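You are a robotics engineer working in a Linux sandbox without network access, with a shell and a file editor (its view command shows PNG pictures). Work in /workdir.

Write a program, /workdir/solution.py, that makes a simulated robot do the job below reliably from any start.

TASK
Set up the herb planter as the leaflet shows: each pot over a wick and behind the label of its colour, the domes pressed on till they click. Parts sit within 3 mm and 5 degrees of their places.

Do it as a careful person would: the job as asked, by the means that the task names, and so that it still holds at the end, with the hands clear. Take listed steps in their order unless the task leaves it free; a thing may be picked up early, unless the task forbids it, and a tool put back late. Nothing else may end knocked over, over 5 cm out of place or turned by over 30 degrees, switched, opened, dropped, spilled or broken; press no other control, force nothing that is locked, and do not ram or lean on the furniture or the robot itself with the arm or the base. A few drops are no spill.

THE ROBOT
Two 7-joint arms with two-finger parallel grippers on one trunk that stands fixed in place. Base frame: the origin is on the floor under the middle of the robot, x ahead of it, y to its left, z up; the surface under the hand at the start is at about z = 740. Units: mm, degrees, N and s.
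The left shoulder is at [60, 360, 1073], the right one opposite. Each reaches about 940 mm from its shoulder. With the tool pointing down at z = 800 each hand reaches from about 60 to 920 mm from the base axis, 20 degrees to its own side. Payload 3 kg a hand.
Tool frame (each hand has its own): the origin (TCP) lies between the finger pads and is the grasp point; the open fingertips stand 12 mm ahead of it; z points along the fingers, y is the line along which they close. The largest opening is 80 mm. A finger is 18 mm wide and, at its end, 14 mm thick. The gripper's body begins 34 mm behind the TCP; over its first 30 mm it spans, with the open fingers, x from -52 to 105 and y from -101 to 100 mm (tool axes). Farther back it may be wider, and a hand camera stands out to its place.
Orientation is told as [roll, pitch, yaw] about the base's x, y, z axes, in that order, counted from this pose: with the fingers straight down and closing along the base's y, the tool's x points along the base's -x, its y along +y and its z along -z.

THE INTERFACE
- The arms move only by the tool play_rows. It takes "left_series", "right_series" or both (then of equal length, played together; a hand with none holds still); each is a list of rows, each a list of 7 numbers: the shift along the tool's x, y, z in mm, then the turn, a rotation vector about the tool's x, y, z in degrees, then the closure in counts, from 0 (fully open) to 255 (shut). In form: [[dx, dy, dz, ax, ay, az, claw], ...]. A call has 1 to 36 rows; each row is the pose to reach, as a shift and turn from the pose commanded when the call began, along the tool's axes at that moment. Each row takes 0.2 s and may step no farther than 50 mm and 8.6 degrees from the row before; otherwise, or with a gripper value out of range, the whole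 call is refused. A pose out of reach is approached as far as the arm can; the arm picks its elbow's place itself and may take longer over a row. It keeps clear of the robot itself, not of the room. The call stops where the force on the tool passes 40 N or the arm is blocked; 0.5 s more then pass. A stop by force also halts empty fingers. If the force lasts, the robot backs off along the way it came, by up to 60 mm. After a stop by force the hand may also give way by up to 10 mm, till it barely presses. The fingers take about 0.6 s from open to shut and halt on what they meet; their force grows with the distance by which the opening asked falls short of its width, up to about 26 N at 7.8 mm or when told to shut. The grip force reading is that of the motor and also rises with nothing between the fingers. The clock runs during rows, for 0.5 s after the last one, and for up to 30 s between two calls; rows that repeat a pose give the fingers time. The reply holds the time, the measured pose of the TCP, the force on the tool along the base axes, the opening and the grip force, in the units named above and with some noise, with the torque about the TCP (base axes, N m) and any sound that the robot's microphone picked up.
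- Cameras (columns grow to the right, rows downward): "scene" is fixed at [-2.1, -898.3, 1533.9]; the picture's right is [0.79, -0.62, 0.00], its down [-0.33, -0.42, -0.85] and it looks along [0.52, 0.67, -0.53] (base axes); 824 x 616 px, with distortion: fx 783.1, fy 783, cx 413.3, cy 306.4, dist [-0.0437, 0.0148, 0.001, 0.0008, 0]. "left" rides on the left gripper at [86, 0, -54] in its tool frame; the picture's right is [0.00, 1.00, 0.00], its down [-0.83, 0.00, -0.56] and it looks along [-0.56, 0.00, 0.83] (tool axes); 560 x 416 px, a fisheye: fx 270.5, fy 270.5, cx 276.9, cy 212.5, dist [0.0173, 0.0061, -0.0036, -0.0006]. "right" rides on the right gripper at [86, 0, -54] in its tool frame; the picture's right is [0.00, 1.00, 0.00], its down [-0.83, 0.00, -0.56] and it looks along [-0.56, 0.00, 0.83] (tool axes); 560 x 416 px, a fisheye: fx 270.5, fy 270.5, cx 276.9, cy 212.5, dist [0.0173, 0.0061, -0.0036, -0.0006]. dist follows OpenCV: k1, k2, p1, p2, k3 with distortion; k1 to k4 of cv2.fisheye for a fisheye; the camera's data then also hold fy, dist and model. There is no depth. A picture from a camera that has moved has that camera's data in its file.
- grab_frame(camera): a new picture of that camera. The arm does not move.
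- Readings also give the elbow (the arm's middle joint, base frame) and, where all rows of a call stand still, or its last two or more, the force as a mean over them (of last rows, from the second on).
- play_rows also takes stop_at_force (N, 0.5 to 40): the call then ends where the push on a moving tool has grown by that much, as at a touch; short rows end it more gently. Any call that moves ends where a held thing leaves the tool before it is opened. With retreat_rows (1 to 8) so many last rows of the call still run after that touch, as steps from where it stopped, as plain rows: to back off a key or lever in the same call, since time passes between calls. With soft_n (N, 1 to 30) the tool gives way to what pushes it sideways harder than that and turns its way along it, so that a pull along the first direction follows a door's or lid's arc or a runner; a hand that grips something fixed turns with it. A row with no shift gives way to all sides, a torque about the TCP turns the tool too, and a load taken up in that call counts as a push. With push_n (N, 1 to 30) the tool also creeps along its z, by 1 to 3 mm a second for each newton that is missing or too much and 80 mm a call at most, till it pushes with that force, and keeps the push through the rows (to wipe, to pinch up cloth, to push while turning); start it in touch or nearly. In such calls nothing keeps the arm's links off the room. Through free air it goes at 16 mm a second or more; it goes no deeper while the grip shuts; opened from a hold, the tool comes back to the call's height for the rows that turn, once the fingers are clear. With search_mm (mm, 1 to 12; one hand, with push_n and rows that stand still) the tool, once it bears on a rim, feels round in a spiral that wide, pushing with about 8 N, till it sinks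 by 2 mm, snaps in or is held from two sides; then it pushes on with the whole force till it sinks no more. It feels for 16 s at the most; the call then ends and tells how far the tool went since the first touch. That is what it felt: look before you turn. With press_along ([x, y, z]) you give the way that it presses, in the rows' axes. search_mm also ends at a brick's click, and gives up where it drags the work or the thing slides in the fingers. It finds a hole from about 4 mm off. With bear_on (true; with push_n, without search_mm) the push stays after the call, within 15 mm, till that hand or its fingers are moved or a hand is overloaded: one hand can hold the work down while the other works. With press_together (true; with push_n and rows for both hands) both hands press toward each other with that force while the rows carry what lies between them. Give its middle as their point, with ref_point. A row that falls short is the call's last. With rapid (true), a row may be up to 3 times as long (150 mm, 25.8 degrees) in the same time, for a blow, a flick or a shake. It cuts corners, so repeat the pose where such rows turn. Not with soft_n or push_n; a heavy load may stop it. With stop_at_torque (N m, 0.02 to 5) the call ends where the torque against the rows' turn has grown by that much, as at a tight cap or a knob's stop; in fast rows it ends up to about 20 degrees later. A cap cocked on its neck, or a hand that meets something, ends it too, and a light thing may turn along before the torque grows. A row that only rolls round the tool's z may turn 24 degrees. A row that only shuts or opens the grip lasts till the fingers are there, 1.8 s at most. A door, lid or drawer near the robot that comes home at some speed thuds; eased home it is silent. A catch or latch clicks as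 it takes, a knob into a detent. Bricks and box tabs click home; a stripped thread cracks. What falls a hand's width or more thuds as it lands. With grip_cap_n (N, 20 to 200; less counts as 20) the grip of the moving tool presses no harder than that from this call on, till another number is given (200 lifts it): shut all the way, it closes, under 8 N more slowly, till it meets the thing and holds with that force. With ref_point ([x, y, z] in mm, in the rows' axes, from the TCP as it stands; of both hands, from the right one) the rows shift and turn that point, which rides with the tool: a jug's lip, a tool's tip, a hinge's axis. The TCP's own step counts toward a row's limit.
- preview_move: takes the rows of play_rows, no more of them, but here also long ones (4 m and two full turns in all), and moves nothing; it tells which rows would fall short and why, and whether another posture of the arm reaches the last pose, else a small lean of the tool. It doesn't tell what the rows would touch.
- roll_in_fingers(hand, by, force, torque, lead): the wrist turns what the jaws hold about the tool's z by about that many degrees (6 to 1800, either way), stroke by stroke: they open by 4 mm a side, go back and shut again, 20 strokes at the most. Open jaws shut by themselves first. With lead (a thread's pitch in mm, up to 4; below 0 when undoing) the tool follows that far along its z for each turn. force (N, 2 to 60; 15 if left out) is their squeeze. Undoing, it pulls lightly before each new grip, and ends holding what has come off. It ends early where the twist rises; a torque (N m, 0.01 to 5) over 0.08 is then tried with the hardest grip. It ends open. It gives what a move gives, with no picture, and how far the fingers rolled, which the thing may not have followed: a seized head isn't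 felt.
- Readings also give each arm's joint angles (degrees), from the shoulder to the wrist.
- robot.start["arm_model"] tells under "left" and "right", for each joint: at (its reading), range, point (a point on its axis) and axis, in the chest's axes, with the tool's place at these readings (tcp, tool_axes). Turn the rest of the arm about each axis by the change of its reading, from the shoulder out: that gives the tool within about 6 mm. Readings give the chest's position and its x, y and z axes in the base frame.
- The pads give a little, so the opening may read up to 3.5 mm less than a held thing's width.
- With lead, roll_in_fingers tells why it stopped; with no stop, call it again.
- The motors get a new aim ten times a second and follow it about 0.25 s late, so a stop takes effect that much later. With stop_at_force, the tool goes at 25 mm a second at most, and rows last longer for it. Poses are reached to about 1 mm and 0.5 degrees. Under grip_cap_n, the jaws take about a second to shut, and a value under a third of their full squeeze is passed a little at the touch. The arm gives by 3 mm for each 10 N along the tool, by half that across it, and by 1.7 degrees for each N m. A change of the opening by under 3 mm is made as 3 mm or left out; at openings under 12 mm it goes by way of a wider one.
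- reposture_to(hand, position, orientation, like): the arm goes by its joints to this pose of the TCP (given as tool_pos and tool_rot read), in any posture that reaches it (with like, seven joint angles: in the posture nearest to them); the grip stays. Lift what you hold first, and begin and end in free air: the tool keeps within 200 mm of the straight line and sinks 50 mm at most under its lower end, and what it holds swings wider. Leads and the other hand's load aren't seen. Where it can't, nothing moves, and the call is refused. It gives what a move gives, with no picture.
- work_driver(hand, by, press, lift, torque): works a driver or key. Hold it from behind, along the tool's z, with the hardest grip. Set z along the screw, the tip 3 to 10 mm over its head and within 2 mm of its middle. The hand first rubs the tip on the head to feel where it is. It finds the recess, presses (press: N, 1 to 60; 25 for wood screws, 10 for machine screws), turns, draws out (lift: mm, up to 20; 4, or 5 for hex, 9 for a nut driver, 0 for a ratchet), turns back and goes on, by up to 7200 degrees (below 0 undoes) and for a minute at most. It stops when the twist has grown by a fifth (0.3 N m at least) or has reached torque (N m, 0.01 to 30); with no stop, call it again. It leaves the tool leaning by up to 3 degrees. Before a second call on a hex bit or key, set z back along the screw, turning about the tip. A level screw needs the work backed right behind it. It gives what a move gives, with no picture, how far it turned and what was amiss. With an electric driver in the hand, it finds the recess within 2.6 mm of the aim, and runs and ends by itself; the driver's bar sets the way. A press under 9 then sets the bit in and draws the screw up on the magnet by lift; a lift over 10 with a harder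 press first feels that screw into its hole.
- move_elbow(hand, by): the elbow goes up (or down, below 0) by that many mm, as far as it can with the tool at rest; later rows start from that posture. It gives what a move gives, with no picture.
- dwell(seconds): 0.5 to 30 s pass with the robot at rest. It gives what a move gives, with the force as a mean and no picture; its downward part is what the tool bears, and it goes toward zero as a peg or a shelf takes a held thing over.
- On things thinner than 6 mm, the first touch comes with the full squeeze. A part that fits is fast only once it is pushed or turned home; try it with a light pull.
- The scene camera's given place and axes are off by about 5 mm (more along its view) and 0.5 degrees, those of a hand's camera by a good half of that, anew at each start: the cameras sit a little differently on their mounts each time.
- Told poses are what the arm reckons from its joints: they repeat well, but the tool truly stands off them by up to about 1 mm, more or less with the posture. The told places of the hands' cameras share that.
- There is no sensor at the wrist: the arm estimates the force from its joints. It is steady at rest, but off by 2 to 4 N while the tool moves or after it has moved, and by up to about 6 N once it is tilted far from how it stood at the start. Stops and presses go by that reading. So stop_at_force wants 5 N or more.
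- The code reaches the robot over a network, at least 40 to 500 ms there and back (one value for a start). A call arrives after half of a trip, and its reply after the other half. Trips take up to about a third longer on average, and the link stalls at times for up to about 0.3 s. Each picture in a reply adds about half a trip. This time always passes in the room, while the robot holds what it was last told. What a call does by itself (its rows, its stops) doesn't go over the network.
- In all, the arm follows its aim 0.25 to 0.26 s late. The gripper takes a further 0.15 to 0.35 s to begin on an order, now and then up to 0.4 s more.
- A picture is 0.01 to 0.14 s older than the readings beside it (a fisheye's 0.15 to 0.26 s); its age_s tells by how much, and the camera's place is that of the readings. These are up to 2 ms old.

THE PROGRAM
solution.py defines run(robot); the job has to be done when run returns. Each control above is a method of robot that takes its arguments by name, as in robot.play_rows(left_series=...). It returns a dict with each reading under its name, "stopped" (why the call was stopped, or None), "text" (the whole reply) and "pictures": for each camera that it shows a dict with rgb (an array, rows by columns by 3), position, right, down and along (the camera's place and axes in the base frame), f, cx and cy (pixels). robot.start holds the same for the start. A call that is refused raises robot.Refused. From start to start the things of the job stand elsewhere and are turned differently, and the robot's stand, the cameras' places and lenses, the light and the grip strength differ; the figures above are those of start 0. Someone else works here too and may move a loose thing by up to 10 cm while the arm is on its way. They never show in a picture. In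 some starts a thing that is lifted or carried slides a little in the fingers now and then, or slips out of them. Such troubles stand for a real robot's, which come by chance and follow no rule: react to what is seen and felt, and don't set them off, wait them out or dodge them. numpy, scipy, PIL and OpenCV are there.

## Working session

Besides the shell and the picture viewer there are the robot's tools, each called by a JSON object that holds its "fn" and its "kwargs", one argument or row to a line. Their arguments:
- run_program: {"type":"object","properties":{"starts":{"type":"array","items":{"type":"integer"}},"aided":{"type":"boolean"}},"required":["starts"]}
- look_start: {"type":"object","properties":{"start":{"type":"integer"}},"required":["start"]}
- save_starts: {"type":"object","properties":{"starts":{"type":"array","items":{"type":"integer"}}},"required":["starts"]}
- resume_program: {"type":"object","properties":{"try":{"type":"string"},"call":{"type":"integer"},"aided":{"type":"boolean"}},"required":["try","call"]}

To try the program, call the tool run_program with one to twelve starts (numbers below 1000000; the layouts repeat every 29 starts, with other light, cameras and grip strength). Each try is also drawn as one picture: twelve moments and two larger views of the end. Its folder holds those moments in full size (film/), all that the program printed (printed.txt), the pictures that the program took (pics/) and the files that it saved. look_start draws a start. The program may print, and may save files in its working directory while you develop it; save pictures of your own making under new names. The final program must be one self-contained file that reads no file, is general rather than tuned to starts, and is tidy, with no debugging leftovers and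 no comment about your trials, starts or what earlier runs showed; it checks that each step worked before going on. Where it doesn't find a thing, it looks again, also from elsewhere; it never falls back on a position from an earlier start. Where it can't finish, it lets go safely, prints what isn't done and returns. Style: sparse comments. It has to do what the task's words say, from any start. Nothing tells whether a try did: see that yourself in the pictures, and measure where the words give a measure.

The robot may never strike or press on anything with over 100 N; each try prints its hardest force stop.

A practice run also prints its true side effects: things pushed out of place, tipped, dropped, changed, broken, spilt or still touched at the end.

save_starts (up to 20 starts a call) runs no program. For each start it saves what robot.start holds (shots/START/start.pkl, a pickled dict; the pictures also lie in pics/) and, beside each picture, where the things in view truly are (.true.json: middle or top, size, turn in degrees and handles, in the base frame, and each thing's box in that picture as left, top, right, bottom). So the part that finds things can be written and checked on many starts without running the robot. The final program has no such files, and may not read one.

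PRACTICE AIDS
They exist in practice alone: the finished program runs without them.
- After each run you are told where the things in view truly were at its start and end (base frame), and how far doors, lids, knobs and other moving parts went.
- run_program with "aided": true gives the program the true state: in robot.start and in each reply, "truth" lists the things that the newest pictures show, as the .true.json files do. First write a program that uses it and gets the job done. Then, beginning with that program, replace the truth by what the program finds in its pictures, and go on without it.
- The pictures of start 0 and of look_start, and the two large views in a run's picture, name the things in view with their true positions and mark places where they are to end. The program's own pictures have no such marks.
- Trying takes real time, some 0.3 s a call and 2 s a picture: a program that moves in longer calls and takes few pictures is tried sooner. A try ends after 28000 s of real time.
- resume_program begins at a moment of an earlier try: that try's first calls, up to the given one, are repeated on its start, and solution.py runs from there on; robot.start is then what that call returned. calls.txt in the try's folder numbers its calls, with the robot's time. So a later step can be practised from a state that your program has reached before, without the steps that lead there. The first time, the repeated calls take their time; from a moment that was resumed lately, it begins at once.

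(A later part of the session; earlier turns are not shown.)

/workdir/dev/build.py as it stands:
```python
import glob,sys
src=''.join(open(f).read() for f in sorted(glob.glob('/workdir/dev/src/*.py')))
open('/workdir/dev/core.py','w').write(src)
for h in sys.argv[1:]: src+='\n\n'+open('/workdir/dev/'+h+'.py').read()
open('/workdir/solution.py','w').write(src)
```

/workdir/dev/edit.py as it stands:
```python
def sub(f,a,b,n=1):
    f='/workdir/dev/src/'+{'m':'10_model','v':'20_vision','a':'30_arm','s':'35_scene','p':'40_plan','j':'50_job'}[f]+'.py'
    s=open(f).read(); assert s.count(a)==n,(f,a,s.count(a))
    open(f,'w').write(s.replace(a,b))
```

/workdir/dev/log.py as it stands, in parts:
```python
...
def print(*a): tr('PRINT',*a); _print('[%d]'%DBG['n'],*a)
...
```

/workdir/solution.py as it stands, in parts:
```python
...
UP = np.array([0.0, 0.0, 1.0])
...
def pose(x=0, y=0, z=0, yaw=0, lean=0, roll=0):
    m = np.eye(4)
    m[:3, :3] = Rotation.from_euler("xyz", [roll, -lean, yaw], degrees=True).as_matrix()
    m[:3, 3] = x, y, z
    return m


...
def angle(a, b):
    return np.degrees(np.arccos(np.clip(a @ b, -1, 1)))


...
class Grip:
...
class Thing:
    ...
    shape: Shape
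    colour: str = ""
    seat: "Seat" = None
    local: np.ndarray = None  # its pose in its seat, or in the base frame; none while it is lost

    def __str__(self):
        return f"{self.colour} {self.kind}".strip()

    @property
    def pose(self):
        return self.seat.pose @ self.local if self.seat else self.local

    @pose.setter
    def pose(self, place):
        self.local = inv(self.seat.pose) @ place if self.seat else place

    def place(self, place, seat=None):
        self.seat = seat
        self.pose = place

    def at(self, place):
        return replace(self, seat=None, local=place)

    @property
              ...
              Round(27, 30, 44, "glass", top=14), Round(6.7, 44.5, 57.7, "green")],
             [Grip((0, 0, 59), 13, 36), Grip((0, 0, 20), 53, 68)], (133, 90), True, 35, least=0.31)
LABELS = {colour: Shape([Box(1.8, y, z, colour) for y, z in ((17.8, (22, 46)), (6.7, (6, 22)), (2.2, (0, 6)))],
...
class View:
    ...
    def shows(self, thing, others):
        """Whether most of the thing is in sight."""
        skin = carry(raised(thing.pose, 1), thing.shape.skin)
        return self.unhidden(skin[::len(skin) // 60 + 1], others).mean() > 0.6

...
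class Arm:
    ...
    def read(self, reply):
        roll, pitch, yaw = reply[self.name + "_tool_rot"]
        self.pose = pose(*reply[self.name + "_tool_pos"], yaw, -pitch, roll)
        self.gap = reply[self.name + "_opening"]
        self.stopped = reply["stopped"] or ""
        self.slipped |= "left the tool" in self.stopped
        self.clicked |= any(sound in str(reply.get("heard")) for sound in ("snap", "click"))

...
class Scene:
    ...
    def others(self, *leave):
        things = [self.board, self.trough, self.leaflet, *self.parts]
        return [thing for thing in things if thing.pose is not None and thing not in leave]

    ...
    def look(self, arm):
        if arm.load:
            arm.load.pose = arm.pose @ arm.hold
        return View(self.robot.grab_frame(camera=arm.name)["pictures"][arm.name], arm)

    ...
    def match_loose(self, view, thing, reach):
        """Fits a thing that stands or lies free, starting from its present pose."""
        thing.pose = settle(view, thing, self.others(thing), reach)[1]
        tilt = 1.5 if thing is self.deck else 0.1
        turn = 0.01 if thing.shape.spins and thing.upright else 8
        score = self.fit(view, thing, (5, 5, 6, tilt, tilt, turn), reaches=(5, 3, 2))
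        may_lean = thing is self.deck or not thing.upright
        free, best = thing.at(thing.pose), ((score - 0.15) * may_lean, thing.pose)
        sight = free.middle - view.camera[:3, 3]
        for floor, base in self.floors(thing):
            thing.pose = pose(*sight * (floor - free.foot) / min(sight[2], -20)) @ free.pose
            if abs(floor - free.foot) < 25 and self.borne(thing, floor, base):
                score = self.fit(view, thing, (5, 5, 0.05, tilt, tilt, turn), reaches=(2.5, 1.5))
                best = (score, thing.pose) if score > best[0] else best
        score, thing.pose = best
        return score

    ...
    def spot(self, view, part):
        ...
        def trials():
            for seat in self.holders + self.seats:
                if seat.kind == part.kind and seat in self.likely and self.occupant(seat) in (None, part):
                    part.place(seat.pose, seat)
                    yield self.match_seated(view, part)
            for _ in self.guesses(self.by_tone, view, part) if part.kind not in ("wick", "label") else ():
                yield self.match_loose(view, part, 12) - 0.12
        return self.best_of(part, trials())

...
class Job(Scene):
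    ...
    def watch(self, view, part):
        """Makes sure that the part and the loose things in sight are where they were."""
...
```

```bash
cd /workdir && cat dev/src/50_job*; ls; ls dev
```

```text
# ---------------------------------------------------------------- the job

# Offsets, ahead of the hand and to its side, at which a part feels for its seat.
FEELING = (0, 0), (-1.3, 0), (1.3, 0), (0, 1.5), (0, -1.5), (-2.7, 0), (2.7, 0), *product((-2, 2), repeat=2)


def levelled(part):
    """The part's pose without the slight tilt of its seat or of a measurement."""
    return pose(*coords(part.pose)[:4]) if part.upright else part.pose


def hover_height(hand):
    """How far above its aim the hand must be for its camera to look down on it."""
    return 50 + 1.3 * max(0, coords(hand)[4])


class Job(Scene):

    # ------------------------------------------------------------ getting about

    def route(self, arm, goal):
        """Up, across and down, as low as is safe."""
        points, pace = hand_skin(arm.opening)[::2], 45
        if arm.load:
            points, pace = np.vstack([points, carry(arm.hold, arm.load.shape.skin[::2])]), 30
        things, start = self.others(arm.load), arm.aim
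        far = norm((goal - start)[:2, 3]) > 40
        for height in np.arange(min(start[2, 3], goal[2, 3], self.level + 280), self.level + 290, 12):
            first, last = (raised(m, max(0, height - m[2, 3])) for m in (start, goal))
            swept = np.array([carry(m, points) for m in [first] + arm.between(first, last, 15, 5)])
            if gaps(swept, things, self.level + 75 * far, 25).min() > 20 * far + 2:
                break
        up = arm.between(start, first, pace) + [first] if first[2, 3] > start[2, 3] else []
        down = [last] + arm.between(last, goal, pace * 0.7) if last[2, 3] > goal[2, 3] else []
        return up + arm.between(first, last, pace) + down + [goal]

    def travel(self, arm, goal):
        for other in self.arms:
            if other is not arm:
                self.park(other)
        if not arm.play(self.route(arm, goal)):
            raise Trouble(f"the {arm.name} hand did not get there ({arm.stopped or 'it fell short'})")

    def park(self, arm):
        spot = pose(*arm.shoulder[:2] + [430, 210 * arm.side], self.level + 270, 25 * arm.side)
        if norm((spot - arm.aim)[:3, 3]) > 30:
            arm.play(self.route(arm, spot))

    def look_over(self, arm, point, twist=0, lean=0):
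        """Takes a picture with the hand at that point, or as near to it as the arm reaches."""
        while arm.stretch(station := pose(*point, arm.bearing(pose(*point)) + twist, lean)) > arm.REACH - 15:
            point = point + (arm.shoulder - point) * [0.02, 0.02, 0]
        self.travel(arm, station)
        return self.look(arm)

    def look_from(self, arm, x, y, height=250, twist=0, lean=0):
        return self.look_over(arm, carry(self.board.pose, np.array([x, y, height])), twist, lean)

    # ------------------------------------------------------------ finding things

    def find_trough(self, views):
        more = (self.look_from(arm, x, 120 * arm.side, 300) for x in (-80, 60) for arm in self.arms)
        if not any(self.spot_trough(view) for view in chain(views, more)):
            raise Trouble("the trough is not to be seen")

    def find_board(self):
        """The trough marks the board's place; the leaflet is taken to stand close behind until it is seen."""
        self.board.pose = pose(650, 0, TABLE + BOARD_HEIGHT)
        self.find_trough(View(self.robot.start["pictures"][arm.name], arm) for arm in self.arms[::-1])
        self.board.pose = self.trough.pose
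        self.leaflet.pose = self.board.pose @ pose(105, 0, -BOARD_HEIGHT, lean=-27)

    def orient(self, arm):
        """Calibrates the arm's camera and, with it, finds the deck and the leaflet."""
        arm.lens = np.eye(4)
        views = [self.look_from(arm, -70, 60 * arm.side)]
        self.find_trough(views)
        self.balance(views[0])
        self.spot(views[0], self.deck)
        for x, y, height, twist, lean in ((-60, 90, 170, -45, 15), (-60, 20, 150, 80, -10), (-40, 0, 120, 25, -8)):
            views.append(self.look_from(arm, x, y * arm.side, height, twist * arm.side, lean))
        if not self.calibrate(arm, views):
            raise Trouble(f"the pictures of the {arm.name} camera do not agree")
        if norm((self.trough.pose - self.board.pose)[:3, 3]) < 15:
            self.board.pose = self.trough.pose
        self.spot_leaflet(views[0])

    def find(self):
        """Looks for the parts whose places are not known, first round where one was lost."""
        places = (-80, 280), (30, 300), (-170, 200), (-60, 30), (-60, 460), (-190, 340)
        stations = [(x, side * y, 250, 0) for (x, y), side in product(places, (-1, 1))]
        if self.last_seen is not None:
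            x, y, _ = carry(inv(self.board.pose), self.last_seen)
            stations = [(x - 20, y, 200, twist) for twist in (0, -70, 70)] + stations
        views = []
        for x, y, height, twist in stations:
            if not self.lost:
                return
            view = self.look_from(self.arms[int(y < 0)], x, y, height, twist)
            for part in self.in_sight(view, self.loose(), 330) if self.last_seen is not None else ():
                if not self.confirm(view, part):
                    part.place(None)
            for part in self.lost:
                self.spot(view, part)
            views.append(view)
            if len(views) % 3 == 0:
                for part in self.lost:
                    self.spot_fallen(views[-3:], part)

    def watch(self, view, part):
        """Makes sure that the part and the loose things in sight are where they were."""
        for thing in [part] + self.in_sight(view, self.loose(part), 250):
            before = thing.middle
            if self.confirm(view, thing):
                if norm(thing.middle - before) > 10:
                    raise Surprise(f"the {thing} has moved")
            elif self.spot(view, thing):
                raise Surprise(f"the {thing} has moved")
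            elif thing is part:
                self.lose(part)
                raise Surprise(f"the {part} is not where it was")

    # ------------------------------------------------------------ handling

    def pick(self, part, plan):
        arm = plan.arm
        arm.opening, arm.width = plan.grip.opening, plan.grip.width
        hand = levelled(part) @ plan.hand
        self.travel(arm, raised(hand, hover_height(hand)))
        self.watch(self.look(arm), part)
        if not part.seat:
            arm.go(raised(levelled(part) @ plan.hand, 26), pace=15)
            self.watch(self.look(arm), part)
        hand = levelled(part) @ plan.hand
        arm.go(raised(hand, 20), pace=12)
        arm.go(raised(hand, 0 if part.upright else -2.5), pace=5, touch=9)
        if arm.pose[2, 3] > hand[2, 3] + 3:
            raise Trouble(f"the hand met something on its way to the {part}")
        arm.set_opening(0)
        if abs(arm.gap - arm.width) > 3:
            raise Trouble(f"the fingers closed to {arm.gap} mm on the {part}")
        miss = step_of(inv(hand) @ arm.pose)
        arm.load, arm.hold = part, inv(plan.hand @ nudge(miss * [1, 0, 1, 0, 1, 0]))
        arm.slipped = arm.clicked = False
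        self.pressed.discard(part.seat)
        part.place(part.pose)
        arm.play([raised(hand, z) for z in (1.5, 4, 8, 14, 22, 32, 44, 56, 64, 66, 66)])
        self.inspect_load(arm, measured=False)

    def inspect_load(self, arm, measured=True):
        if not arm.holds:
            raise Trouble(f"the {arm.load} slipped out of the fingers")
        view = self.look(arm)
        self.check_hold(view, measured)
        return view

    def put(self, arm, seat, offset):
        part, depth = arm.load, seat.depth

        def hand(height):
            return raised(seat.pose @ offset @ inv(arm.hold), height)

        self.travel(arm, hand(depth + hover_height(hand(0)) - 15))
        self.sight_seat(self.inspect_load(arm), seat)
        self.likely.add(seat)
        if not arm.go(hand(depth + 17), pace=10, touch=12):
            raise Trouble(f"the {part} met something on its way down")
        self.sight_seat(self.inspect_load(arm), seat)
        heading = pose(yaw=coords(hand(0))[3])
        for forward, sideways in FEELING:
            shift = pose(*carry(heading, np.array([forward, sideways, 0])))
            if not arm.go(shift @ hand(depth + 6), pace=6):
                break
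            if self.press(arm, shift @ hand(0), seat):
                part.place(seat.pose @ offset, seat if depth else None)
                return self.let_go(arm)
            arm.go(hand(depth + 17), pace=10)
            self.inspect_load(arm)
        raise Trouble(f"the {part} does not go home")

    def press(self, arm, home, seat):
        """Pushes the load down, harder each time; tells whether it is home then."""
        clicks = seat.base.kind == "pot"
        # A loaded arm gives outward, which would shove the work.
        way = carry(pose(yaw=arm.bearing(home)), np.array([-0.08 * clicks, 0, -1]))
        for force in (14, 30, 38) if clicks else (8, 14, 22):
            arm.go(pose(*way * (force - 2) / 1.5) @ home, pace=3, touch=force)
            short = arm.pose[2, 3] - home[2, 3]
            seated = arm.clicked if clicks else short < (min(force / 4, 4) if seat.depth else 5)
            if seated or not arm.holds or short > seat.depth - 2.5:
                break
        arm.go(raised(home, short), touch=40)
        return seated and arm.holds

    def let_go(self, arm):
        arm.load = None
        arm.set_opening(min(80, arm.gap + RELEASE))
        arm.go(raised(arm.aim, hover_height(arm.aim)), pace=12)

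    def recover(self, arm, origin, offset):
        """Frees the hand after a mishap: what it still holds goes back to where it was, or at least down."""
        if arm.holds:
            with suppress(Trouble):
                self.put(arm, origin, offset)
        if arm.holds:
            arm.go(raised(arm.aim, self.level - arm.aim[2, 3]), pace=5, touch=8)
        if arm.load:
            arm.load.pose = arm.pose @ arm.hold
            self.lose(arm.load)
            arm.load = None
        if arm.opening == 0:
            arm.set_opening(min(80, max(arm.gap, arm.width) + RELEASE))
        arm.go(raised(arm.aim, max(0, self.level + 130 - arm.aim[2, 3])), pace=12)

    def move(self, part, plan, seat):
        arm, offset = plan.arm, inv(seat.pose) @ plan.goal
        origin = part.seat or Seat(part.kind, self.board, inv(self.board.pose) @ levelled(part))
        back = inv(origin.pose) @ levelled(part)
        if part is self.deck or seat in self.missed:
            hand = plan.goal @ plan.hand
            self.survey(self.look_over(arm, hand[:3, 3] + 90 * UP, arm.twist(hand)), seat.base)
        try:
            self.pick(part, plan)
            self.put(arm, seat, offset)
        except Trouble as trouble:
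            if not isinstance(trouble, Surprise):
                arm.misses.append((plan.goal if arm.load else origin.pose @ back) @ plan.hand)
                self.missed.add(seat)
            self.recover(arm, origin, back)
            raise

    def shove(self, part, stroke):
        arm, hand = stroke.arm, stroke.hand
        arm.misses.append(hand)
        arm.opening = 0
        self.travel(arm, raised(hand, 30))
        arm.go(raised(hand, -10), pace=4, touch=8)
        if arm.pose[2, 3] < hand[2, 3] + 4:
            start = raised(hand, arm.pose[2, 3] - hand[2, 3] - stroke.sink)
            arm.go(start, touch=40)
            arm.go(pose(*stroke.shift) @ start, pace=4, touch=12)
        arm.go(raised(arm.aim, 110), pace=12)
        arm.set_opening(80)
        part.pose = pose(*stroke.shift / 2) @ part.pose
        self.lose(part)

    # ------------------------------------------------------------ deciding what to do

    def plans(self, part, start, goal, *without):
        return plans(self.arms, part, start, goal, self.others(part, *without), self.table)[:1]

    def free_places(self, part):
        """Poses on the board with room for the part, the roomiest and most central first."""
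        places = [self.board.pose @ pose(x, y) for x, y in product((-165, -130, -95), range(-340, 341, 34))]
        skin = carry(raised(resting(part.shape, 0), 13), part.shape.skin)
        low = gaps(np.array([carry(place, skin) for place in places]), self.others(part), -np.inf, 12).min(-1)
        above = np.array([[place[:3, 3] + 50 * UP] for place in places])
        high = gaps(above, self.others(part, self.board), -np.inf, 100).min(-1)
        ranks = [abs(place[1, 3]) / 20 - room for place, room in zip(places, high)]
        return [places[k] for k in np.argsort(ranks) if low[k] >= 12]

    def stopovers(self, part, places):
        """Where to put a part for a while, each with the pose in which it will stay there."""
        def vacant(seats):
            return [(seat, seat.pose) for seat in seats if seat.kind == part.kind and not self.occupant(seat)]

        yield from vacant(self.holders)
        shape, tilts = part.shape, []
        if shape.stands is not None:
            tilts += [(0, 0)] + [(shape.stands, 0)] * (not part.upright and shape.stands > 0)
        if not part.upright and part is not self.deck:
            tilts.append((shape.tilts[0], shape.tilts[0]))
        for (tilt, final), place in product(tilts, places[:5]):
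            for turned in [place @ pose(yaw=yaw) for yaw in range(0, 360, 45 if tilt else 360)]:
                spot = Seat(part.kind, self.board, inv(self.board.pose) @ turned @ resting(shape, tilt))
                if gaps(carry(raised(spot.pose, 8), shape.skin), self.others(part), -np.inf, 7).min() >= 7:
                    yield spot, turned @ resting(shape, final)
        if part.kind in ("wick", "label"):
            yield from vacant(self.seats)

    def direct(self, part, seat, *without):
        covered = gaps(carry(seat.pose, part.shape.skin), self.loose(part, *without), -np.inf, 1).min() < 0
        if self.occupant(seat) in (None, part) and not covered:
            yield from ((part, plan, seat) for plan in self.plans(part, levelled(part), seat.pose, *without))

    def detours(self, part, seat, *without):
        """Moves to a stopover from which the part can reach the seat, or where it at least stands again."""
        start = levelled(part)
        if self.plans(part, start, start, *without):
            for stop, final in self.stopovers(part, self.free_places(part)):
                for plan in self.plans(part, start, stop.pose, *without):
                    if part.at(final).upright > part.upright or self.plans(part, final, seat.pose, *without):
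                        yield part, plan, stop

    def movable(self, part, seat, *without):
        return any(chain(self.direct(part, seat, *without), self.detours(part, seat, *without)))

    def clearances(self, part, seat):
        """Moves that take a neighbour out of the way of the hand."""
        def distance(m):
            return norm(m[:2, 3] - part.middle[:2])

        near = sorted(self.loose(part), key=lambda other: distance(other.pose))[:3]
        for group in [[other] for other in near] + [near]:
            for other in group if self.movable(part, seat, *group) else ():
                places = sorted(self.free_places(other), key=lambda place: -min(distance(place), 200))
                for stop, _ in self.stopovers(other, places):
                    if distance(stop.pose) > max(distance(other.pose), 60) + 20:
                        yield from self.direct(other, stop)

    def strokes(self, part, seat):
        """Strokes that bring a part which no grip reaches to where one does."""
        things, shifts = self.others(part), []
        skin = carry(raised(part.pose, 3), part.shape.skin)
        touching = np.minimum(gaps(skin, things, self.table, 1), 0)
        for heading, length in product(range(0, 360, 30), (30, 60, 100, 150)):
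            shift = length * pose(yaw=heading)[:3, 0]
            x, y, _ = carry(inv(self.board.pose), part.middle + shift)
            swept = skin + spread(0, 1, 5 / length)[:, None, None] * shift
            if -190 < x < 60 and abs(y) < 360 and (gaps(swept, things, self.table, 1) > touching - 2).all():
                shifts.append(shift)
        for without, shift in product(([part], self.loose()), sorted(shifts, key=norm)):
            if self.movable(part.at(pose(*shift) @ part.pose), seat, *without):
                yield from sorted(strokes(self.arms, part, shift, things, self.table), key=lambda stroke: stroke.cost)

    def candidates(self, seat):
        parts = [part for part in self.others() if seat.takes(part) and not self.done(part.seat)]
        return [part for part in parts if part.seat is seat] or parts

    def moves(self, seats):
        """Moves towards filling the seats: straight there, else by a stopover, else a neighbour aside."""
        for seat in seats:
            direct = [move for part in self.candidates(seat) for move in self.direct(part, seat)]
            yield from sorted(direct, key=lambda move: move[1].cost)
        for ways, seat in product((self.detours, self.clearances), seats):
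            for part in self.candidates(seat):
                yield from ways(part, seat)

    def done(self, seat):
        return seat in self.pressed and self.occupant(seat) is not None

    def dislodge(self, seats):
        """Frees a fallen part that no grip reaches by a stroke; failing that, has the parts sought anew."""
        waiting = {part: seat for seat in seats for part in self.candidates(seat)}
        for part, seat in waiting.items():
            for stroke in () if part.upright else self.strokes(part, seat):
                return self.shove(part, stroke)
        for part in waiting:
            self.lose(part)
        raise Trouble(f"no {seats[0].kind} can be brought to its place")

    def fill(self, kind):
        """Does one step of the leaflet."""
        for _ in range(10):
            self.find()
            seats = [seat for seat in self.seats if seat.kind == kind and not self.done(seat)]
            if not seats:
                return
            part, plan, target = next(self.moves(seats), (None, None, None))
            if not part:
                self.dislodge(seats)
                continue
            self.move(part, plan, target)
            if target in seats and target.takes(part):
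                self.pressed.add(target)
            if not self.confirm(self.look(plan.arm), part):
                self.lose(part)
        raise Trouble(f"a {kind} does not stay in its place")

    def review(self):
        """Checks that the parts on top are all still in their seats."""
        views = [self.look_from(arm, -90, 40 * arm.side, 200) for arm in self.arms]
        for part in self.parts:
            if part.kind in ("dome", "label", "float") and not any(self.confirm(view, part) for view in views):
                self.lose(part)

    def insist(self, step, *arguments):
        for _ in range(5):
            try:
                return step(*arguments)
            except Trouble as trouble:
                print(f"Trying again: {trouble}")
        return step(*arguments)

    def run(self):
        try:
            self.insist(self.find_board)
            for arm in self.arms:
                self.insist(self.orient, arm)
            for _ in range(2):
                for kind in STEPS:
                    self.insist(self.fill, kind)
                self.insist(self.review)
                if not self.lost:
                    break
        except Trouble as trouble:
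            print(f"Giving up: {trouble}")
        for arm in self.arms:
            with suppress(Trouble):
                self.park(arm)
        left = [str(seat) for seat in self.seats if not self.done(seat)]
        print("Not done: " + ", ".join(left) if left else "The planter is set up.")


def run(robot):
    Job(robot).run()
dev
pics
runs
shots
solution.py
start0
a.txt
aid.py
b.txt
ba.py
build.py
calib0.py
cam.py
col.py
core.py
d1.py
d2.py
d3.py
draw.py
drop.py
e1.py
e10.py
e11.py
e2.py
e20.py
e21.py
e22.py
e23.py
e24.py
e25.py
e26.py
e27.py
e28.py
e29.py
e3.py
e4.py
e5.py
e6.py
e7.py
e8.py
e9.py
edit.py
ev.py
falls.pkl
lib0.py
log.py
mkfall.py
o.png
p1.py
p2.py
p3.py
p4.py
p5.py
prof.py
prof2.py
prof3.py
rel.py
solution_017.py
src
src_v1
src_v2
src_v3
sv.py
tfall.py
tplan.py
tplan2.py
tr.sh
truth.py
tv1.py
tv2.py
tv3.py
tvis.py
x.py
x1.py
x5.pkl
```

```bash
cd /workdir && cp -r dev/src dev/src_v4 && cat dev/drop.py dev/log.py dev/tr.sh && cat dev/tfall.py | head -80 && ls runs | tail -20
```

```text
CHANCE=@CHANCE@
_travel=Job.travel
def travel(self,arm,goal):
    D=DBG.setdefault('drop',dict(rng=np.random.default_rng(int(abs(self.robot.start['left_tool_pos'][0])*10)),seen=set()))
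    part=arm.load
    if part and part not in D['seen'] and norm((goal-arm.aim)[:2,3])>60:
        D['seen'].add(part)
        if D['rng'].random()<CHANCE.get(part.kind,0):
            for o in self.arms:
                if o is not arm: self.park(o)
            path=self.route(arm,goal); k=int(D['rng'].uniform(0.25,0.7)*len(path)); rows=arm.rows(path[:k+3])
            for r in rows[arm.name+'_series'][max(k-1,0):]: r[6]=max(0,round((80-arm.width-14)*255/80))
            arm.read(self.robot.play_rows(**rows)); arm.aim=arm.pose; arm.slipped=True
            raise Trouble('DROP %s %d/%d'%(part,k,len(path)))
    return _travel(self,arm,goal)
Job.travel=travel
def drop_run(self):
    self.insist(self.find_board)
    for arm in self.arms: self.insist(self.orient,arm)
    gone=[]
    Scene.lost=property(lambda s:[p for p in s.parts if p.pose is None and p not in gone])
    for kind in STEPS:
        n=0
        for _ in range(9):
            try: self.fill(kind); break
            except Trouble as t:
                print(t); n+='DROP' not in str(t)
                if n>=3 or 'can be brought' in str(t) and n>=2:
                    print('SKIP',kind,[((np.array(t['centre'])-self.board.pose[:3,3]).round().tolist(),t['tilt']) for t in DBG['truth'] if kind in t['name']])
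                    gone+=[p for p in self.parts if p.kind==kind and not self.done(p.seat)]
                    if kind in('deck','pot'): return
                    break
    print('left',[str(s) for s in self.seats if not self.done(s)])
Job.run=drop_run
import pickle,time,sys,traceback
import warnings; warnings.simplefilter('ignore')
np.set_printoptions(precision=1,suppress=True,linewidth=220)
DBG={'views':[],'n':0,'t':0,'truth':None,'trace':[],'low':[]}
def tr(*a): DBG['trace'].append('%3d %5.0f '%(DBG['n'],DBG['t'])+' '.join(str(x) for x in a))
class Spy:
    def __init__(s,r): s.r=r; s.start=r.start; s.Refused=r.Refused; DBG['truth']=r.start.get('truth')
    def __getattr__(s,n):
        def f(**k):
            x=getattr(s.r,n)(**k); DBG['n']+=1; DBG['t']=x.get('t',DBG['t']); DBG['last']=x
            if n=='grab_frame': DBG['truth']=x.get('truth')
            return x
        return f
_play=Arm.play
def play(self,path,touch=None):
    ok=_play(self,path,touch); c=sys._getframe(1); c=c.f_back if c.f_code.co_name in('go','set_opening') else c; x=DBG['last']
    tr('   ',self.name[0],c.f_code.co_name,len(path),coords(path[-1]),'miss',(self.pose-path[-1])[:3,3],'gap',self.gap,'F',np.array(x[self.name+'_ft_force']),'q',np.int32(x[self.name+'_joint angles']),'OK' if ok else 'STOP '+self.stopped[:60],x.get('heard') or '')
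    return ok
Arm.play=play
_look=Scene.look
def look(self,arm):
    v=_look(self,arm); f=sys._getframe(1); tag=f.f_code.co_name+'<'+f.f_back.f_code.co_name
    A=self.holders+self.seats
    st=[(t.kind,t.colour,None if t.pose is None else t.pose.copy(),None if t.seat is None else A.index(t.seat) if t.seat in A else -1) for t in [self.board,self.trough,self.leaflet]+self.parts]
    p=dict(v.picture); p['rgb']=cv2.imencode('.png',p['rgb'])[1]
    part=f.f_locals.get('part'); seat=f.f_back.f_locals.get('seat')
    DBG['views'].append(dict(tag=tag,n=DBG['n'],arm=arm.name,pic=p,pose=arm.pose,gap=arm.gap,truth=DBG['truth'],state=st,lens=arm.lens,balance=arm.balance,load=self.parts.index(arm.load) if arm.load else None,hold=arm.hold,part=self.parts.index(part) if part in self.parts else None,seat=A.index(seat) if seat in A else None,fits=[]))
    tr('LOOK',len(DBG['views'])-1,tag,arm.name)
    return v
Scene.look=look
def terr(thing):
    if not DBG['truth']: return None
    c=[t for t in map(truth_thing,DBG['truth']) if t and t.kind==thing.kind and t.colour==thing.colour]
    return min((thing.middle-t.middle for t in c),key=norm) if c else None
def wrap(name,who):
    f=getattr(Scene,name)
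    def g(self,*a,**k):
        t=who(self,*a); b=t.pose; DBG['sc']=[]; r=f(self,*a,**k); sc=DBG['sc']; DBG['sc']=[]
        if t.pose is None: tr('      ',name,t,r,'max %.2f'%max(sc,default=0)); return r
        s=max(sc,default=0) if 'spot' in name or name=='check_hold' or name=='confirm' and not t.seat else (sc or [0])[-1]; e=terr(t)
        tr('      ',name,t,r,'%.2f'%s,'moved',None if b is None else (t.pose-b)[:3,3],'at',coords(t.pose),'err',e,t.seat or '')
        if DBG['views']: DBG['views'][-1]['fits'].append((name,t.kind,t.colour,bool(t.seat),r,s,b,t.pose,e))
        return r
    setattr(Scene,name,g)
_adj=adjust
def adjust(*a,**k):
    s=_adj(*a,**k); DBG.setdefault('sc',[]).append(s); return s
for n,w in (('confirm',lambda s,v,t:t),('spot',lambda s,v,t:t),('spot_fallen',lambda s,v,t:t),('spot_trough',lambda s,v:s.trough),('spot_leaflet',lambda s,v:s.leaflet),('calibrate',lambda s,a,v:s.trough),('check_hold',lambda s,v,m:v.arm.load),('sight_seat',lambda s,v,t:t.base)): wrap(n,w)
_pick=Job.pick
def pick(self,part,plan):
    tr('PICK',part,plan.arm.name,'cost %.1f'%plan.cost,coords(part.pose),'grip',coords(plan.hand)); return _pick(self,part,plan)
Job.pick=pick
_shove=Job.shove
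def shove(self,part,k):
    print('SHOVE',part,k.arm.name[0],coords(k.hand)[3:5].round(),'sink',k.sink,k.shift[:2].round()); return _shove(self,part,k)
Job.shove=shove
_move=Job.move
def move(self,part,plan,seat):
    if not part.upright or seat not in self.seats:
        print('MOVE',part,plan.arm.name[0],'z',plan.grip.point[2],'leans %.0f/%.0f'%(coords(part.pose@plan.hand)[4],coords(plan.goal@plan.hand)[4]),'to',seat if seat in self.seats else coords(seat.offset)[:5].round())
    return _move(self,part,plan,seat)
Job.move=move
_sf=Scene.spot_fallen
def sf(self,views,part):
    r=_sf(self,views,part)
    if r: print('FOUND',part,(part.middle-self.board.pose[:3,3]).round(),'tilt %.0f'%angle(part.pose[:3,2],UP),'err',terr(part))
    return r
Scene.spot_fallen=sf
_press=Job.press
def press(self,arm,home,seat):
    r=_press(self,arm,home,seat); tr('PRESS',arm.load,seat,r,'short %.1f'%(arm.pose[2,3]-home[2,3]))
    DBG['pf']=DBG.get('pf','')+(arm.load.kind[0].upper() if r else '-')
    return r
Job.press=press
_print=print
def print(*a): tr('PRINT',*a); _print('[%d]'%DBG['n'],*a)
def run(robot):
    t0=time.process_time()
    try: Job(Spy(robot)).run()
    except Exception: _print(traceback.format_exc()[-900:])
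    finally:
        _print(DBG.get('pf'),'calls',DBG['n'],'views',len(DBG['views']),'t',DBG['t'],'cpu %.0f'%(time.process_time()-t0))
        pickle.dump(DBG['views'],open('views.pkl','wb')); open('trace.txt','w').write('\n'.join(DBG['trace']))
#!/bin/bash
# tr.sh run from to : compact trace by call number
awk -v a=$2 -v b=$3 '$1>=a && $1<=b' /workdir/runs/$1/trace.txt | sed -E 's/ q \[[^]]*\]//; s/ +/ /g; s/\[ /[/g; s/stopped in row [0-9]+ \([a-z]+ hand\): //' | cut -c1-170
from tplan import *
import warnings; warnings.simplefilter('ignore')
def case(n,kind,colour,m):
    S=setup(n%29)
    for s in S.seats:
        if STEPS.index(s.kind)<STEPS.index(kind):
            p=S.candidates(s)[0]; p.place(s.pose,s); S.pressed.add(s)
    c=[p for p in S.parts if p.kind==kind and p.colour==colour]; p=min(c,key=lambda p:norm(p.middle-m[:3,3]))
    for s in S.seats:
        if s.kind==kind and s.colour!=(colour or 'orange') and kind!='float':
            q=[q for q in S.candidates(s) if q is not p][0]; q.place(s.pose,s); S.pressed.add(s)
    p.place(m); 
    if abs(p.foot-751)<4: p.pose=raised(m,751-p.foot)
    return S,p
if __name__=='__main__':
    k=int(sys.argv[1])
    for n,j,kind,colour,m in pickle.load(open('falls.pkl','rb'))[k::2]:
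        S,p=case(n,kind,colour,m); name='%d v%d %s %s:'%(n,j,p,(p.middle-S.board.pose[:3,3]).round().tolist()+p.pose[:3,2].round(1).tolist())
        if not next(S.moves([s for s in S.seats if s.kind==kind and not S.done(s)]),None):
            t0=time.time(); sh=next(S.strokes(p,[s for s in S.seats if s.kind==kind and not S.done(s)][0]),None)
            if sh: name+=' SHOVE %s %s sink %s %s %.0fs'%(sh.arm.name[0],coords(sh.hand)[3:5].round(),sh.sink,sh.shift[:2].round(),time.time()-t0); p.pose=pose(*sh.shift)@p.pose
        simulate(S,name,[kind],loud=30)
013_start37
014_start40
014_start41
014_start43
014_start44
015_start45
015_start46
015_start47
016_start151
016_start48
016_start60
016_start68
017_start1015
017_start1025
017_start1028
017_start1040
018_start204
018_start207
018_start211
018_start215
```

```bash
cd /workdir/dev && python3 - <<'E'
from edit import sub
sub('m','''    @property
    def upright(self):
        return self.pose[2, 2] > 0.995
''','''    @property
    def tilt(self):
        return angle(self.pose[:3, 2], UP)

    @property
    def upright(self):
        return self.tilt < 5.7
''')
sub('m','Grip((0, 0, 20), 53, 68)','Grip((0, 0, 20), 51, 68)')
sub('s','may_lean = thing is self.deck or not thing.upright','may_lean = thing is self.deck or thing.tilt > 2')
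sub('s','''                yield self.match_loose(view, part, 12) - 0.12
''','''                yield (self.match_loose(view, part, 12) - 0.12) * view.shows(part, self.others(part))
''')
sub('j','''    def watch(self, view, part):
        """Makes sure that the part and the loose things in sight are where they were."""''','''    def watch(self, view, part, must_show=True):
        """Makes sure that the part and the loose things in sight are where they were."""''')
sub('j','            elif thing is part:\n','            elif thing is part and must_show:\n')
sub('j','''pace=15)
            self.watch(self.look(arm), part)''','''pace=15)
            self.watch(self.look(arm), part, must_show=part.upright)''')
sub('j','if abs(arm.gap - arm.width) > 3:','if abs(arm.gap - arm.width) > 3.5:')
E
cd /workdir && python3 dev/build.py truth log drop && sed -i "s/@CHANCE@/dict(wick=.3,deck=.6,pot=.4,dome=.4,label=.4,float=.6)/" solution.py && python3 -c "import ast;ast.parse(open('solution.py').read())" && grep -n "opening" dev/src/40_plan.py
```

```text
62:    grips = [replace(grip, opening=grip.width + RELEASE + 2) for grip in shape.grips] if fallen else shape.grips[:1]
65:        skins = hand_skin(grip.opening), hand_skin(grip.width + RELEASE)
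```

{"fn": "run_program", "kwargs": {
  "starts": [204,207,211],
  "aided": true
}}

```text
start 204: the program ran to its end; ended at 1493 s after 609 calls; force stops 0; side effects: none; picture: runs/019_start204/film.png
truly, at the start (base frame, mm): wick stick middle [775.0, 260.0, 778.0], turned -90.0 degrees; wick stick middle [775.0, 322.0, 778.0], turned -90.0 degrees; wick stick middle [775.0, 384.0, 778.0], turned -90.0 degrees; oak deck middle [590.0, 55.0, 758.0], turned -90.0 degrees; orange herb pot middle [630.0, 375.0, 794.0], turned -90.0 degrees; blue herb pot middle [680.0, 275.0, 794.0], turned -90.0 degrees; yellow herb pot middle [580.0, 280.0, 794.0], turned -90.0 degrees; basil label middle [775.0, -217.0, 777.0], turned -90.0 degrees; thyme label middle [775.0, -289.0, 777.0], turned -90.0 degrees; parsley label middle [775.0, -145.0, 777.0], turned -90.0 degrees; level float middle [559.0, -324.0, 792.0], turned -93.0 degrees; clear dome middle [574.0, -150.0, 780.0], turned 176.0 degrees; clear dome middle [696.0, -175.0, 780.0], turned 6.0 degrees; clear dome middle [580.0, -265.0, 780.0], turned -90.0 degrees; herb planter board middle [670.0, 55.0, 758.0], turned -90.0 degrees; planter trough middle [740.0, 55.0, 781.0], turned -90.0 degrees
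truly, at the end (base frame, mm): oak deck middle [738.0, 53.0, 811.0], turned -90.0 degrees; orange herb pot middle [753.0, 148.0, 820.0], turned -110.0 degrees; blue herb pot middle [754.0, 73.0, 820.0], turned -91.0 degrees; yellow herb pot middle [754.0, -2.0, 820.0], turned -111.0 degrees; basil label middle [697.0, 149.0, 821.0], turned -90.0 degrees; thyme label middle [700.0, 73.0, 820.0], turned -90.0 degrees; parsley label middle [745.0, -145.0, 769.0], turned -163.0 degrees; level float middle [753.0, -62.0, 810.0], turned -73.0 degrees; clear dome middle [754.0, -2.0, 865.0], turned 34.0 degrees; clear dome middle [753.0, 148.0, 865.0], turned 36.0 degrees; clear dome middle [754.0, 73.0, 865.0], turned -81.0 degrees; planter trough middle [739.0, 54.0, 781.0], turned -90.0 degrees; herb planter board middle [670.0, 55.0, 758.0], turned -90.0 degrees; herb planter leaflet middle [985.0, 102.0, 873.0], turned -96.0 degrees
[33] DROP wick 7/18
[39] FOUND wick [-15. 171.   3.] tilt 89 err [ 0.4  1.2 -2. ]
[51] DROP wick 4/16
[57] FOUND wick [ 32. 158.  25.] tilt 0 err [ 1.4  0.9 -2.4]
[69] DROP wick 12/20
[76] FOUND wick [23. 45. 33.] tilt 0 err [ 0.7  0.9 -0.8]
[82] the wick is not where it was
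[97] FOUND wick [20. 49. 33.] tilt 0 err [-2.2  4.6 -0.8]
[138] MOVE blue pot l z 59 leans 15/15 to [ -95. -272.   -0.   -0.   -0.]
[150] DROP blue pot 16/25
[153] MOVE wick l z 34 leans 29/-60 to [ 35. 205.   0.   0.  -0.]
[181] the left hand did not get there (it fell short)
[291] DROP dome 10/19
[297] FOUND dome [-127.  -40.   22.] tilt 135 err [ 1.6 -1.4 -2.6]
[340] MOVE dome l z 20 leans 35/-65 to [-182.  -68.   16.   -0.  -35.]
[344] the dome is not where it was
[351] FOUND dome [-127.  -38.   24.] tilt 133 err [ 1.7  0.5 -0. ]
[351] MOVE dome l z 20 leans 33/-65 to [-182.  -68.   16.   -0.  -35.]
[364] the left hand did not get there (stopped in row 13 (left hand): the held thing left the tool; the commanded pose is now the measured one)
[371] FOUND dome [-107.  -87.   28.] tilt 90 err [1.9 0.  0.9]
[371] MOVE dome r z 59 leans -30/60 to dome of the yellow row
[409] DROP orange label 9/22
[450] FOUND orange label [  18. -293.   13.] tilt 60 err [ 9.5  3.7 -9.9]
[450] MOVE orange label r z 41 leans 20/-40 to label of the orange row
[460] the orange label has moved
[460] MOVE orange label r z 41 leans 30/-30 to label of the orange row
[499] DROP blue label 5/20
[505] FOUND blue label [  -2. -373.    2.] tilt 90 err [ 2.3 -0.1 -0.2]
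[505] MOVE blue label r z 41 leans -30/60 to label of the blue row
[584] DROP yellow label 6/13
[590] FOUND yellow label [  16. -202.    5.] tilt 48 err [ 11.9  -1.4 -12.5]
[590] no label can be brought to its place
[590] SKIP label [([-44.0, 94.0, 70.0], 90), ([-41.0, 18.0, 69.0], 0), ([4.0, -200.0, 18.0], 90)]
[609] left ['label of the yellow row']
WW-WWDPPPDD-DL-------LF calls 609 views 186 t 1492.4 cpu 1047

start 207: the program ran to its end; ended at 944 s after 449 calls; force stops 0; side effects: none; picture: runs/019_start207/film.png
truly, at the start (base frame, mm): wick stick middle [725.0, 110.0, 778.0], turned -90.0 degrees; wick stick middle [725.0, 172.0, 778.0], turned -90.0 degrees; wick stick middle [725.0, 234.0, 778.0], turned -90.0 degrees; oak deck middle [540.0, -95.0, 758.0], turned -90.0 degrees; orange herb pot middle [568.0, 216.0, 794.0], turned 14.0 degrees; blue herb pot middle [630.0, 125.0, 794.0], turned -90.0 degrees; yellow herb pot middle [530.0, 130.0, 794.0], turned -90.0 degrees; basil label middle [725.0, -367.0, 777.0], turned -90.0 degrees; thyme label middle [725.0, -439.0, 777.0], turned -90.0 degrees; parsley label middle [725.0, -295.0, 777.0], turned -90.0 degrees; level float middle [691.0, -405.0, 792.0], turned 21.0 degrees; clear dome middle [530.0, -315.0, 780.0], turned -90.0 degrees; clear dome middle [614.0, -298.0, 780.0], turned 150.0 degrees; clear dome middle [530.0, -415.0, 780.0], turned -90.0 degrees; herb planter board middle [620.0, -95.0, 758.0], turned -90.0 degrees; planter trough middle [690.0, -95.0, 781.0], turned -90.0 degrees
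truly, at the end (base frame, mm): oak deck middle [689.0, -96.0, 811.0], turned -90.0 degrees; orange herb pot middle [704.0, -2.0, 820.0], turned -6.0 degrees; blue herb pot middle [704.0, -76.0, 820.0], turned -109.0 degrees; yellow herb pot middle [704.0, -151.0, 820.0], turned -120.0 degrees; basil label middle [652.0, 0.0, 820.0], turned -90.0 degrees; thyme label middle [652.0, -76.0, 820.0], turned -90.0 degrees; parsley label middle [651.0, -151.0, 820.0], turned -90.0 degrees; level float middle [704.0, -212.0, 810.0], turned 40.0 degrees; clear dome middle [704.0, -151.0, 865.0], turned -82.0 degrees; clear dome middle [704.0, -2.0, 865.0], turned 171.0 degrees; clear dome middle [704.0, -76.0, 865.0], turned -60.0 degrees; planter trough middle [690.0, -96.0, 781.0], turned -90.0 degrees; herb planter board middle [620.0, -95.0, 758.0], turned -90.0 degrees; herb planter leaflet middle [897.0, 7.0, 873.0], turned -91.0 degrees
[34] DROP wick 5/16
[41] FOUND wick [-14. 172.   5.] tilt 90 err [-0.7 -0.3 -0.2]
[82] MOVE blue pot r z 59 leans -0/0 to [ -95. -272.   -0.    0.   -0.]
[95] DROP blue pot 12/26
[101] FOUND blue pot [-80. -50.  58.] tilt 4 err [-0.5 -0.2 -0.9]
[101] MOVE wick l z 34 leans 30/-60 to [ 35. 267.   0.   0.  -0.]
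[139] MOVE blue pot r z 59 leans 4/0 to [ -95. -272.   -0.   -0.   -0.]
[291] DROP dome 9/15
[297] FOUND dome [-44. -95.  97.] tilt 0 err [-1.3 -0.   0.1]
[330] DROP orange label 12/23
[338] FOUND orange label [-33. -63.  72.] tilt 95 err [-1.4  0.3  2.5]
[338] MOVE orange label r z 41 leans 30/-65 to label of the orange row
[426] DROP float 2/11
[449] left []
W-WWWPDPPPDDDLL---LF calls 449 views 136 t 943.6 cpu 287

start 211: the program ran to its end; ended at 1447 s after 563 calls; force stops 0; side effects: none; picture: runs/019_start211/film.png
truly, at the start (base frame, mm): wick stick middle [775.0, 210.0, 778.0], turned -90.0 degrees; wick stick middle [775.0, 272.0, 778.0], turned -90.0 degrees; wick stick middle [775.0, 334.0, 778.0], turned -90.0 degrees; oak deck middle [590.0, 5.0, 758.0], turned -90.0 degrees; orange herb pot middle [630.0, 325.0, 794.0], turned -90.0 degrees; blue herb pot middle [680.0, 225.0, 794.0], turned -90.0 degrees; yellow herb pot middle [596.0, 214.0, 794.0], turned -123.0 degrees; basil label middle [775.0, -267.0, 777.0], turned -90.0 degrees; thyme label middle [775.0, -339.0, 777.0], turned -90.0 degrees; parsley label middle [775.0, -195.0, 777.0], turned -90.0 degrees; level float middle [513.0, -228.0, 781.0], turned 56.0 degrees; clear dome middle [604.0, -197.0, 780.0], turned 178.0 degrees; clear dome middle [680.0, -215.0, 780.0], turned -90.0 degrees; clear dome middle [580.0, -315.0, 780.0], turned -90.0 degrees; herb planter board middle [670.0, 5.0, 758.0], turned -90.0 degrees; planter trough middle [740.0, 5.0, 781.0], turned -90.0 degrees
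truly, at the end (base frame, mm): oak deck middle [739.0, 6.0, 811.0], turned -90.0 degrees; orange herb pot middle [754.0, 101.0, 820.0], turned -110.0 degrees; blue herb pot middle [753.0, 25.0, 820.0], turned -112.0 degrees; yellow herb pot middle [754.0, -50.0, 820.0], turned -142.0 degrees; basil label middle [700.0, 101.0, 820.0], turned -90.0 degrees; thyme label middle [755.0, -157.0, 758.0], turned -90.0 degrees; parsley label middle [711.0, -79.0, 821.0], turned -132.0 degrees; level float middle [755.0, -111.0, 810.0], turned -99.0 degrees; clear dome middle [754.0, 101.0, 865.0], turned -133.0 degrees; clear dome middle [754.0, -50.0, 865.0], turned -115.0 degrees; clear dome middle [753.0, 25.0, 865.0], turned -70.0 degrees; planter trough middle [739.0, 5.0, 781.0], turned -90.0 degrees; herb planter board middle [670.0, 5.0, 758.0], turned -90.0 degrees; herb planter leaflet middle [981.0, -65.0, 873.0], turned -98.0 degrees
[60] DROP wick 10/16
[66] FOUND wick [19. 71. 32.] tilt 0 err [-0.7  2.4 -1.2]
[71] the wick is not where it was
[77] FOUND wick [19. 70. 32.] tilt 0 err [-0.6  2.  -1.2]
[141] the blue pot has moved
[172] DROP blue pot 6/11
[178] FOUND blue pot [  1. 140. 111.] tilt 0 err [-0.8  2.  -0. ]
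[192] the left hand did not get there (stopped in row 6 (left hand): the held thing left the tool; the commanded pose is now the measured one)
[244] DROP dome 8/19
[303] DROP dome 6/14
[337] DROP orange label 14/23
[344] FOUND orange label [-39.  -1.  69.] tilt 89 err [ 0.4  1.1 -1.2]
[355] DROP yellow label 7/13
[369] FOUND yellow label [ -5. -79.  81.] tilt 18 err [ 4.2  7.5 -5.1]
[369] MOVE blue label r z 41 leans 0/0 to [  35. -200.    3.    0.   -0.]
[379] DROP blue label 8/13
[385] FOUND blue label [  15. -162.    8.] tilt 88 err [-0.9  0.3  0.5]
[385] SHOVE orange label l [ 0. 30.] sink 3 [-26.  15.]
[398] FOUND orange label [-109.   52.    2.] tilt 90 err [ 0.2  1.2 -0.2]
[398] FOUND yellow label [-14. -70.  81.] tilt 2 err [-4.2 16.9 -5.4]
[406] the yellow label is not where it was
[412] FOUND yellow label [-12. -82.  81.] tilt 1 err [-2.2  5.  -5.4]
[412] SHOVE orange label l [ 0. 15.] sink 3 [-52.  30.]
[425] FOUND orange label [-162.   83.    2.] tilt 90 err [ 0.1  1.5 -0.2]
[425] FOUND yellow label [ -9. -79.  73.] tilt 14 err [  0.3   7.3 -13.1]
[425] MOVE orange label l z 9 leans 25/25 to [-188.    0.    2.    0.  -90.]
[444] MOVE orange label l z 41 leans -25/65 to label of the orange row
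[485] FOUND yellow label [ -3. -88.  83.] tilt 23 err [ 7.4 -1.3 -2.6]
[485] SHOVE yellow label r [60. -0.] sink 3 [-26.  15.]
[497] FOUND yellow label [ -4. -77.  81.] tilt 21 err [ 6.1  9.6 -4.6]
[497] no label can be brought to its place
[497] SKIP label [([-39.0, 95.0, 69.0], 0), ([16.0, -163.0, 7.0], 90), ([-10.0, -87.0, 86.0], 90)]
[509] DROP float 9/15
[515] FOUND float [ -42. -220.   10.] tilt 84 err [-0.2  0.6 -0.1]
[515] MOVE float r z 66.5 leans -29/55 to float
[528] the float slipped out of the fingers
[534] FOUND float [ -43. -217.   10.] tilt 84 err [-0.5  0.3 -0.1]
[534] MOVE float r z 66.5 leans -44/40 to float
[563] left ['label of the blue row', 'label of the yellow row']
WWWDPPPDDDL-L-F calls 563 views 177 t 1446.5 cpu 1386
```

```bash
cd /workdir && python3 dev/build.py && cp solution.py dev/solution_020.py && grep -c -E "DBG|truth|pickle" solution.py; python3 -m pyflakes solution.py 2>&1 | head; awk 'length>120' solution.py | wc -l; python3 -c "
for n in (3016,3019,3022,3025,3028,3031,3034,3037,3040,3043): print(n,n%29,end='; ')"; ls runs/017_start1015
```

```text
0
python3.13: No module named pyflakes
0
3016 0; 3019 3; 3022 6; 3025 9; 3028 12; 3031 15; 3034 18; 3037 21; 3040 24; 3043 27; calls.txt
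film
film.png
pics
printed.txt
solution.py
```

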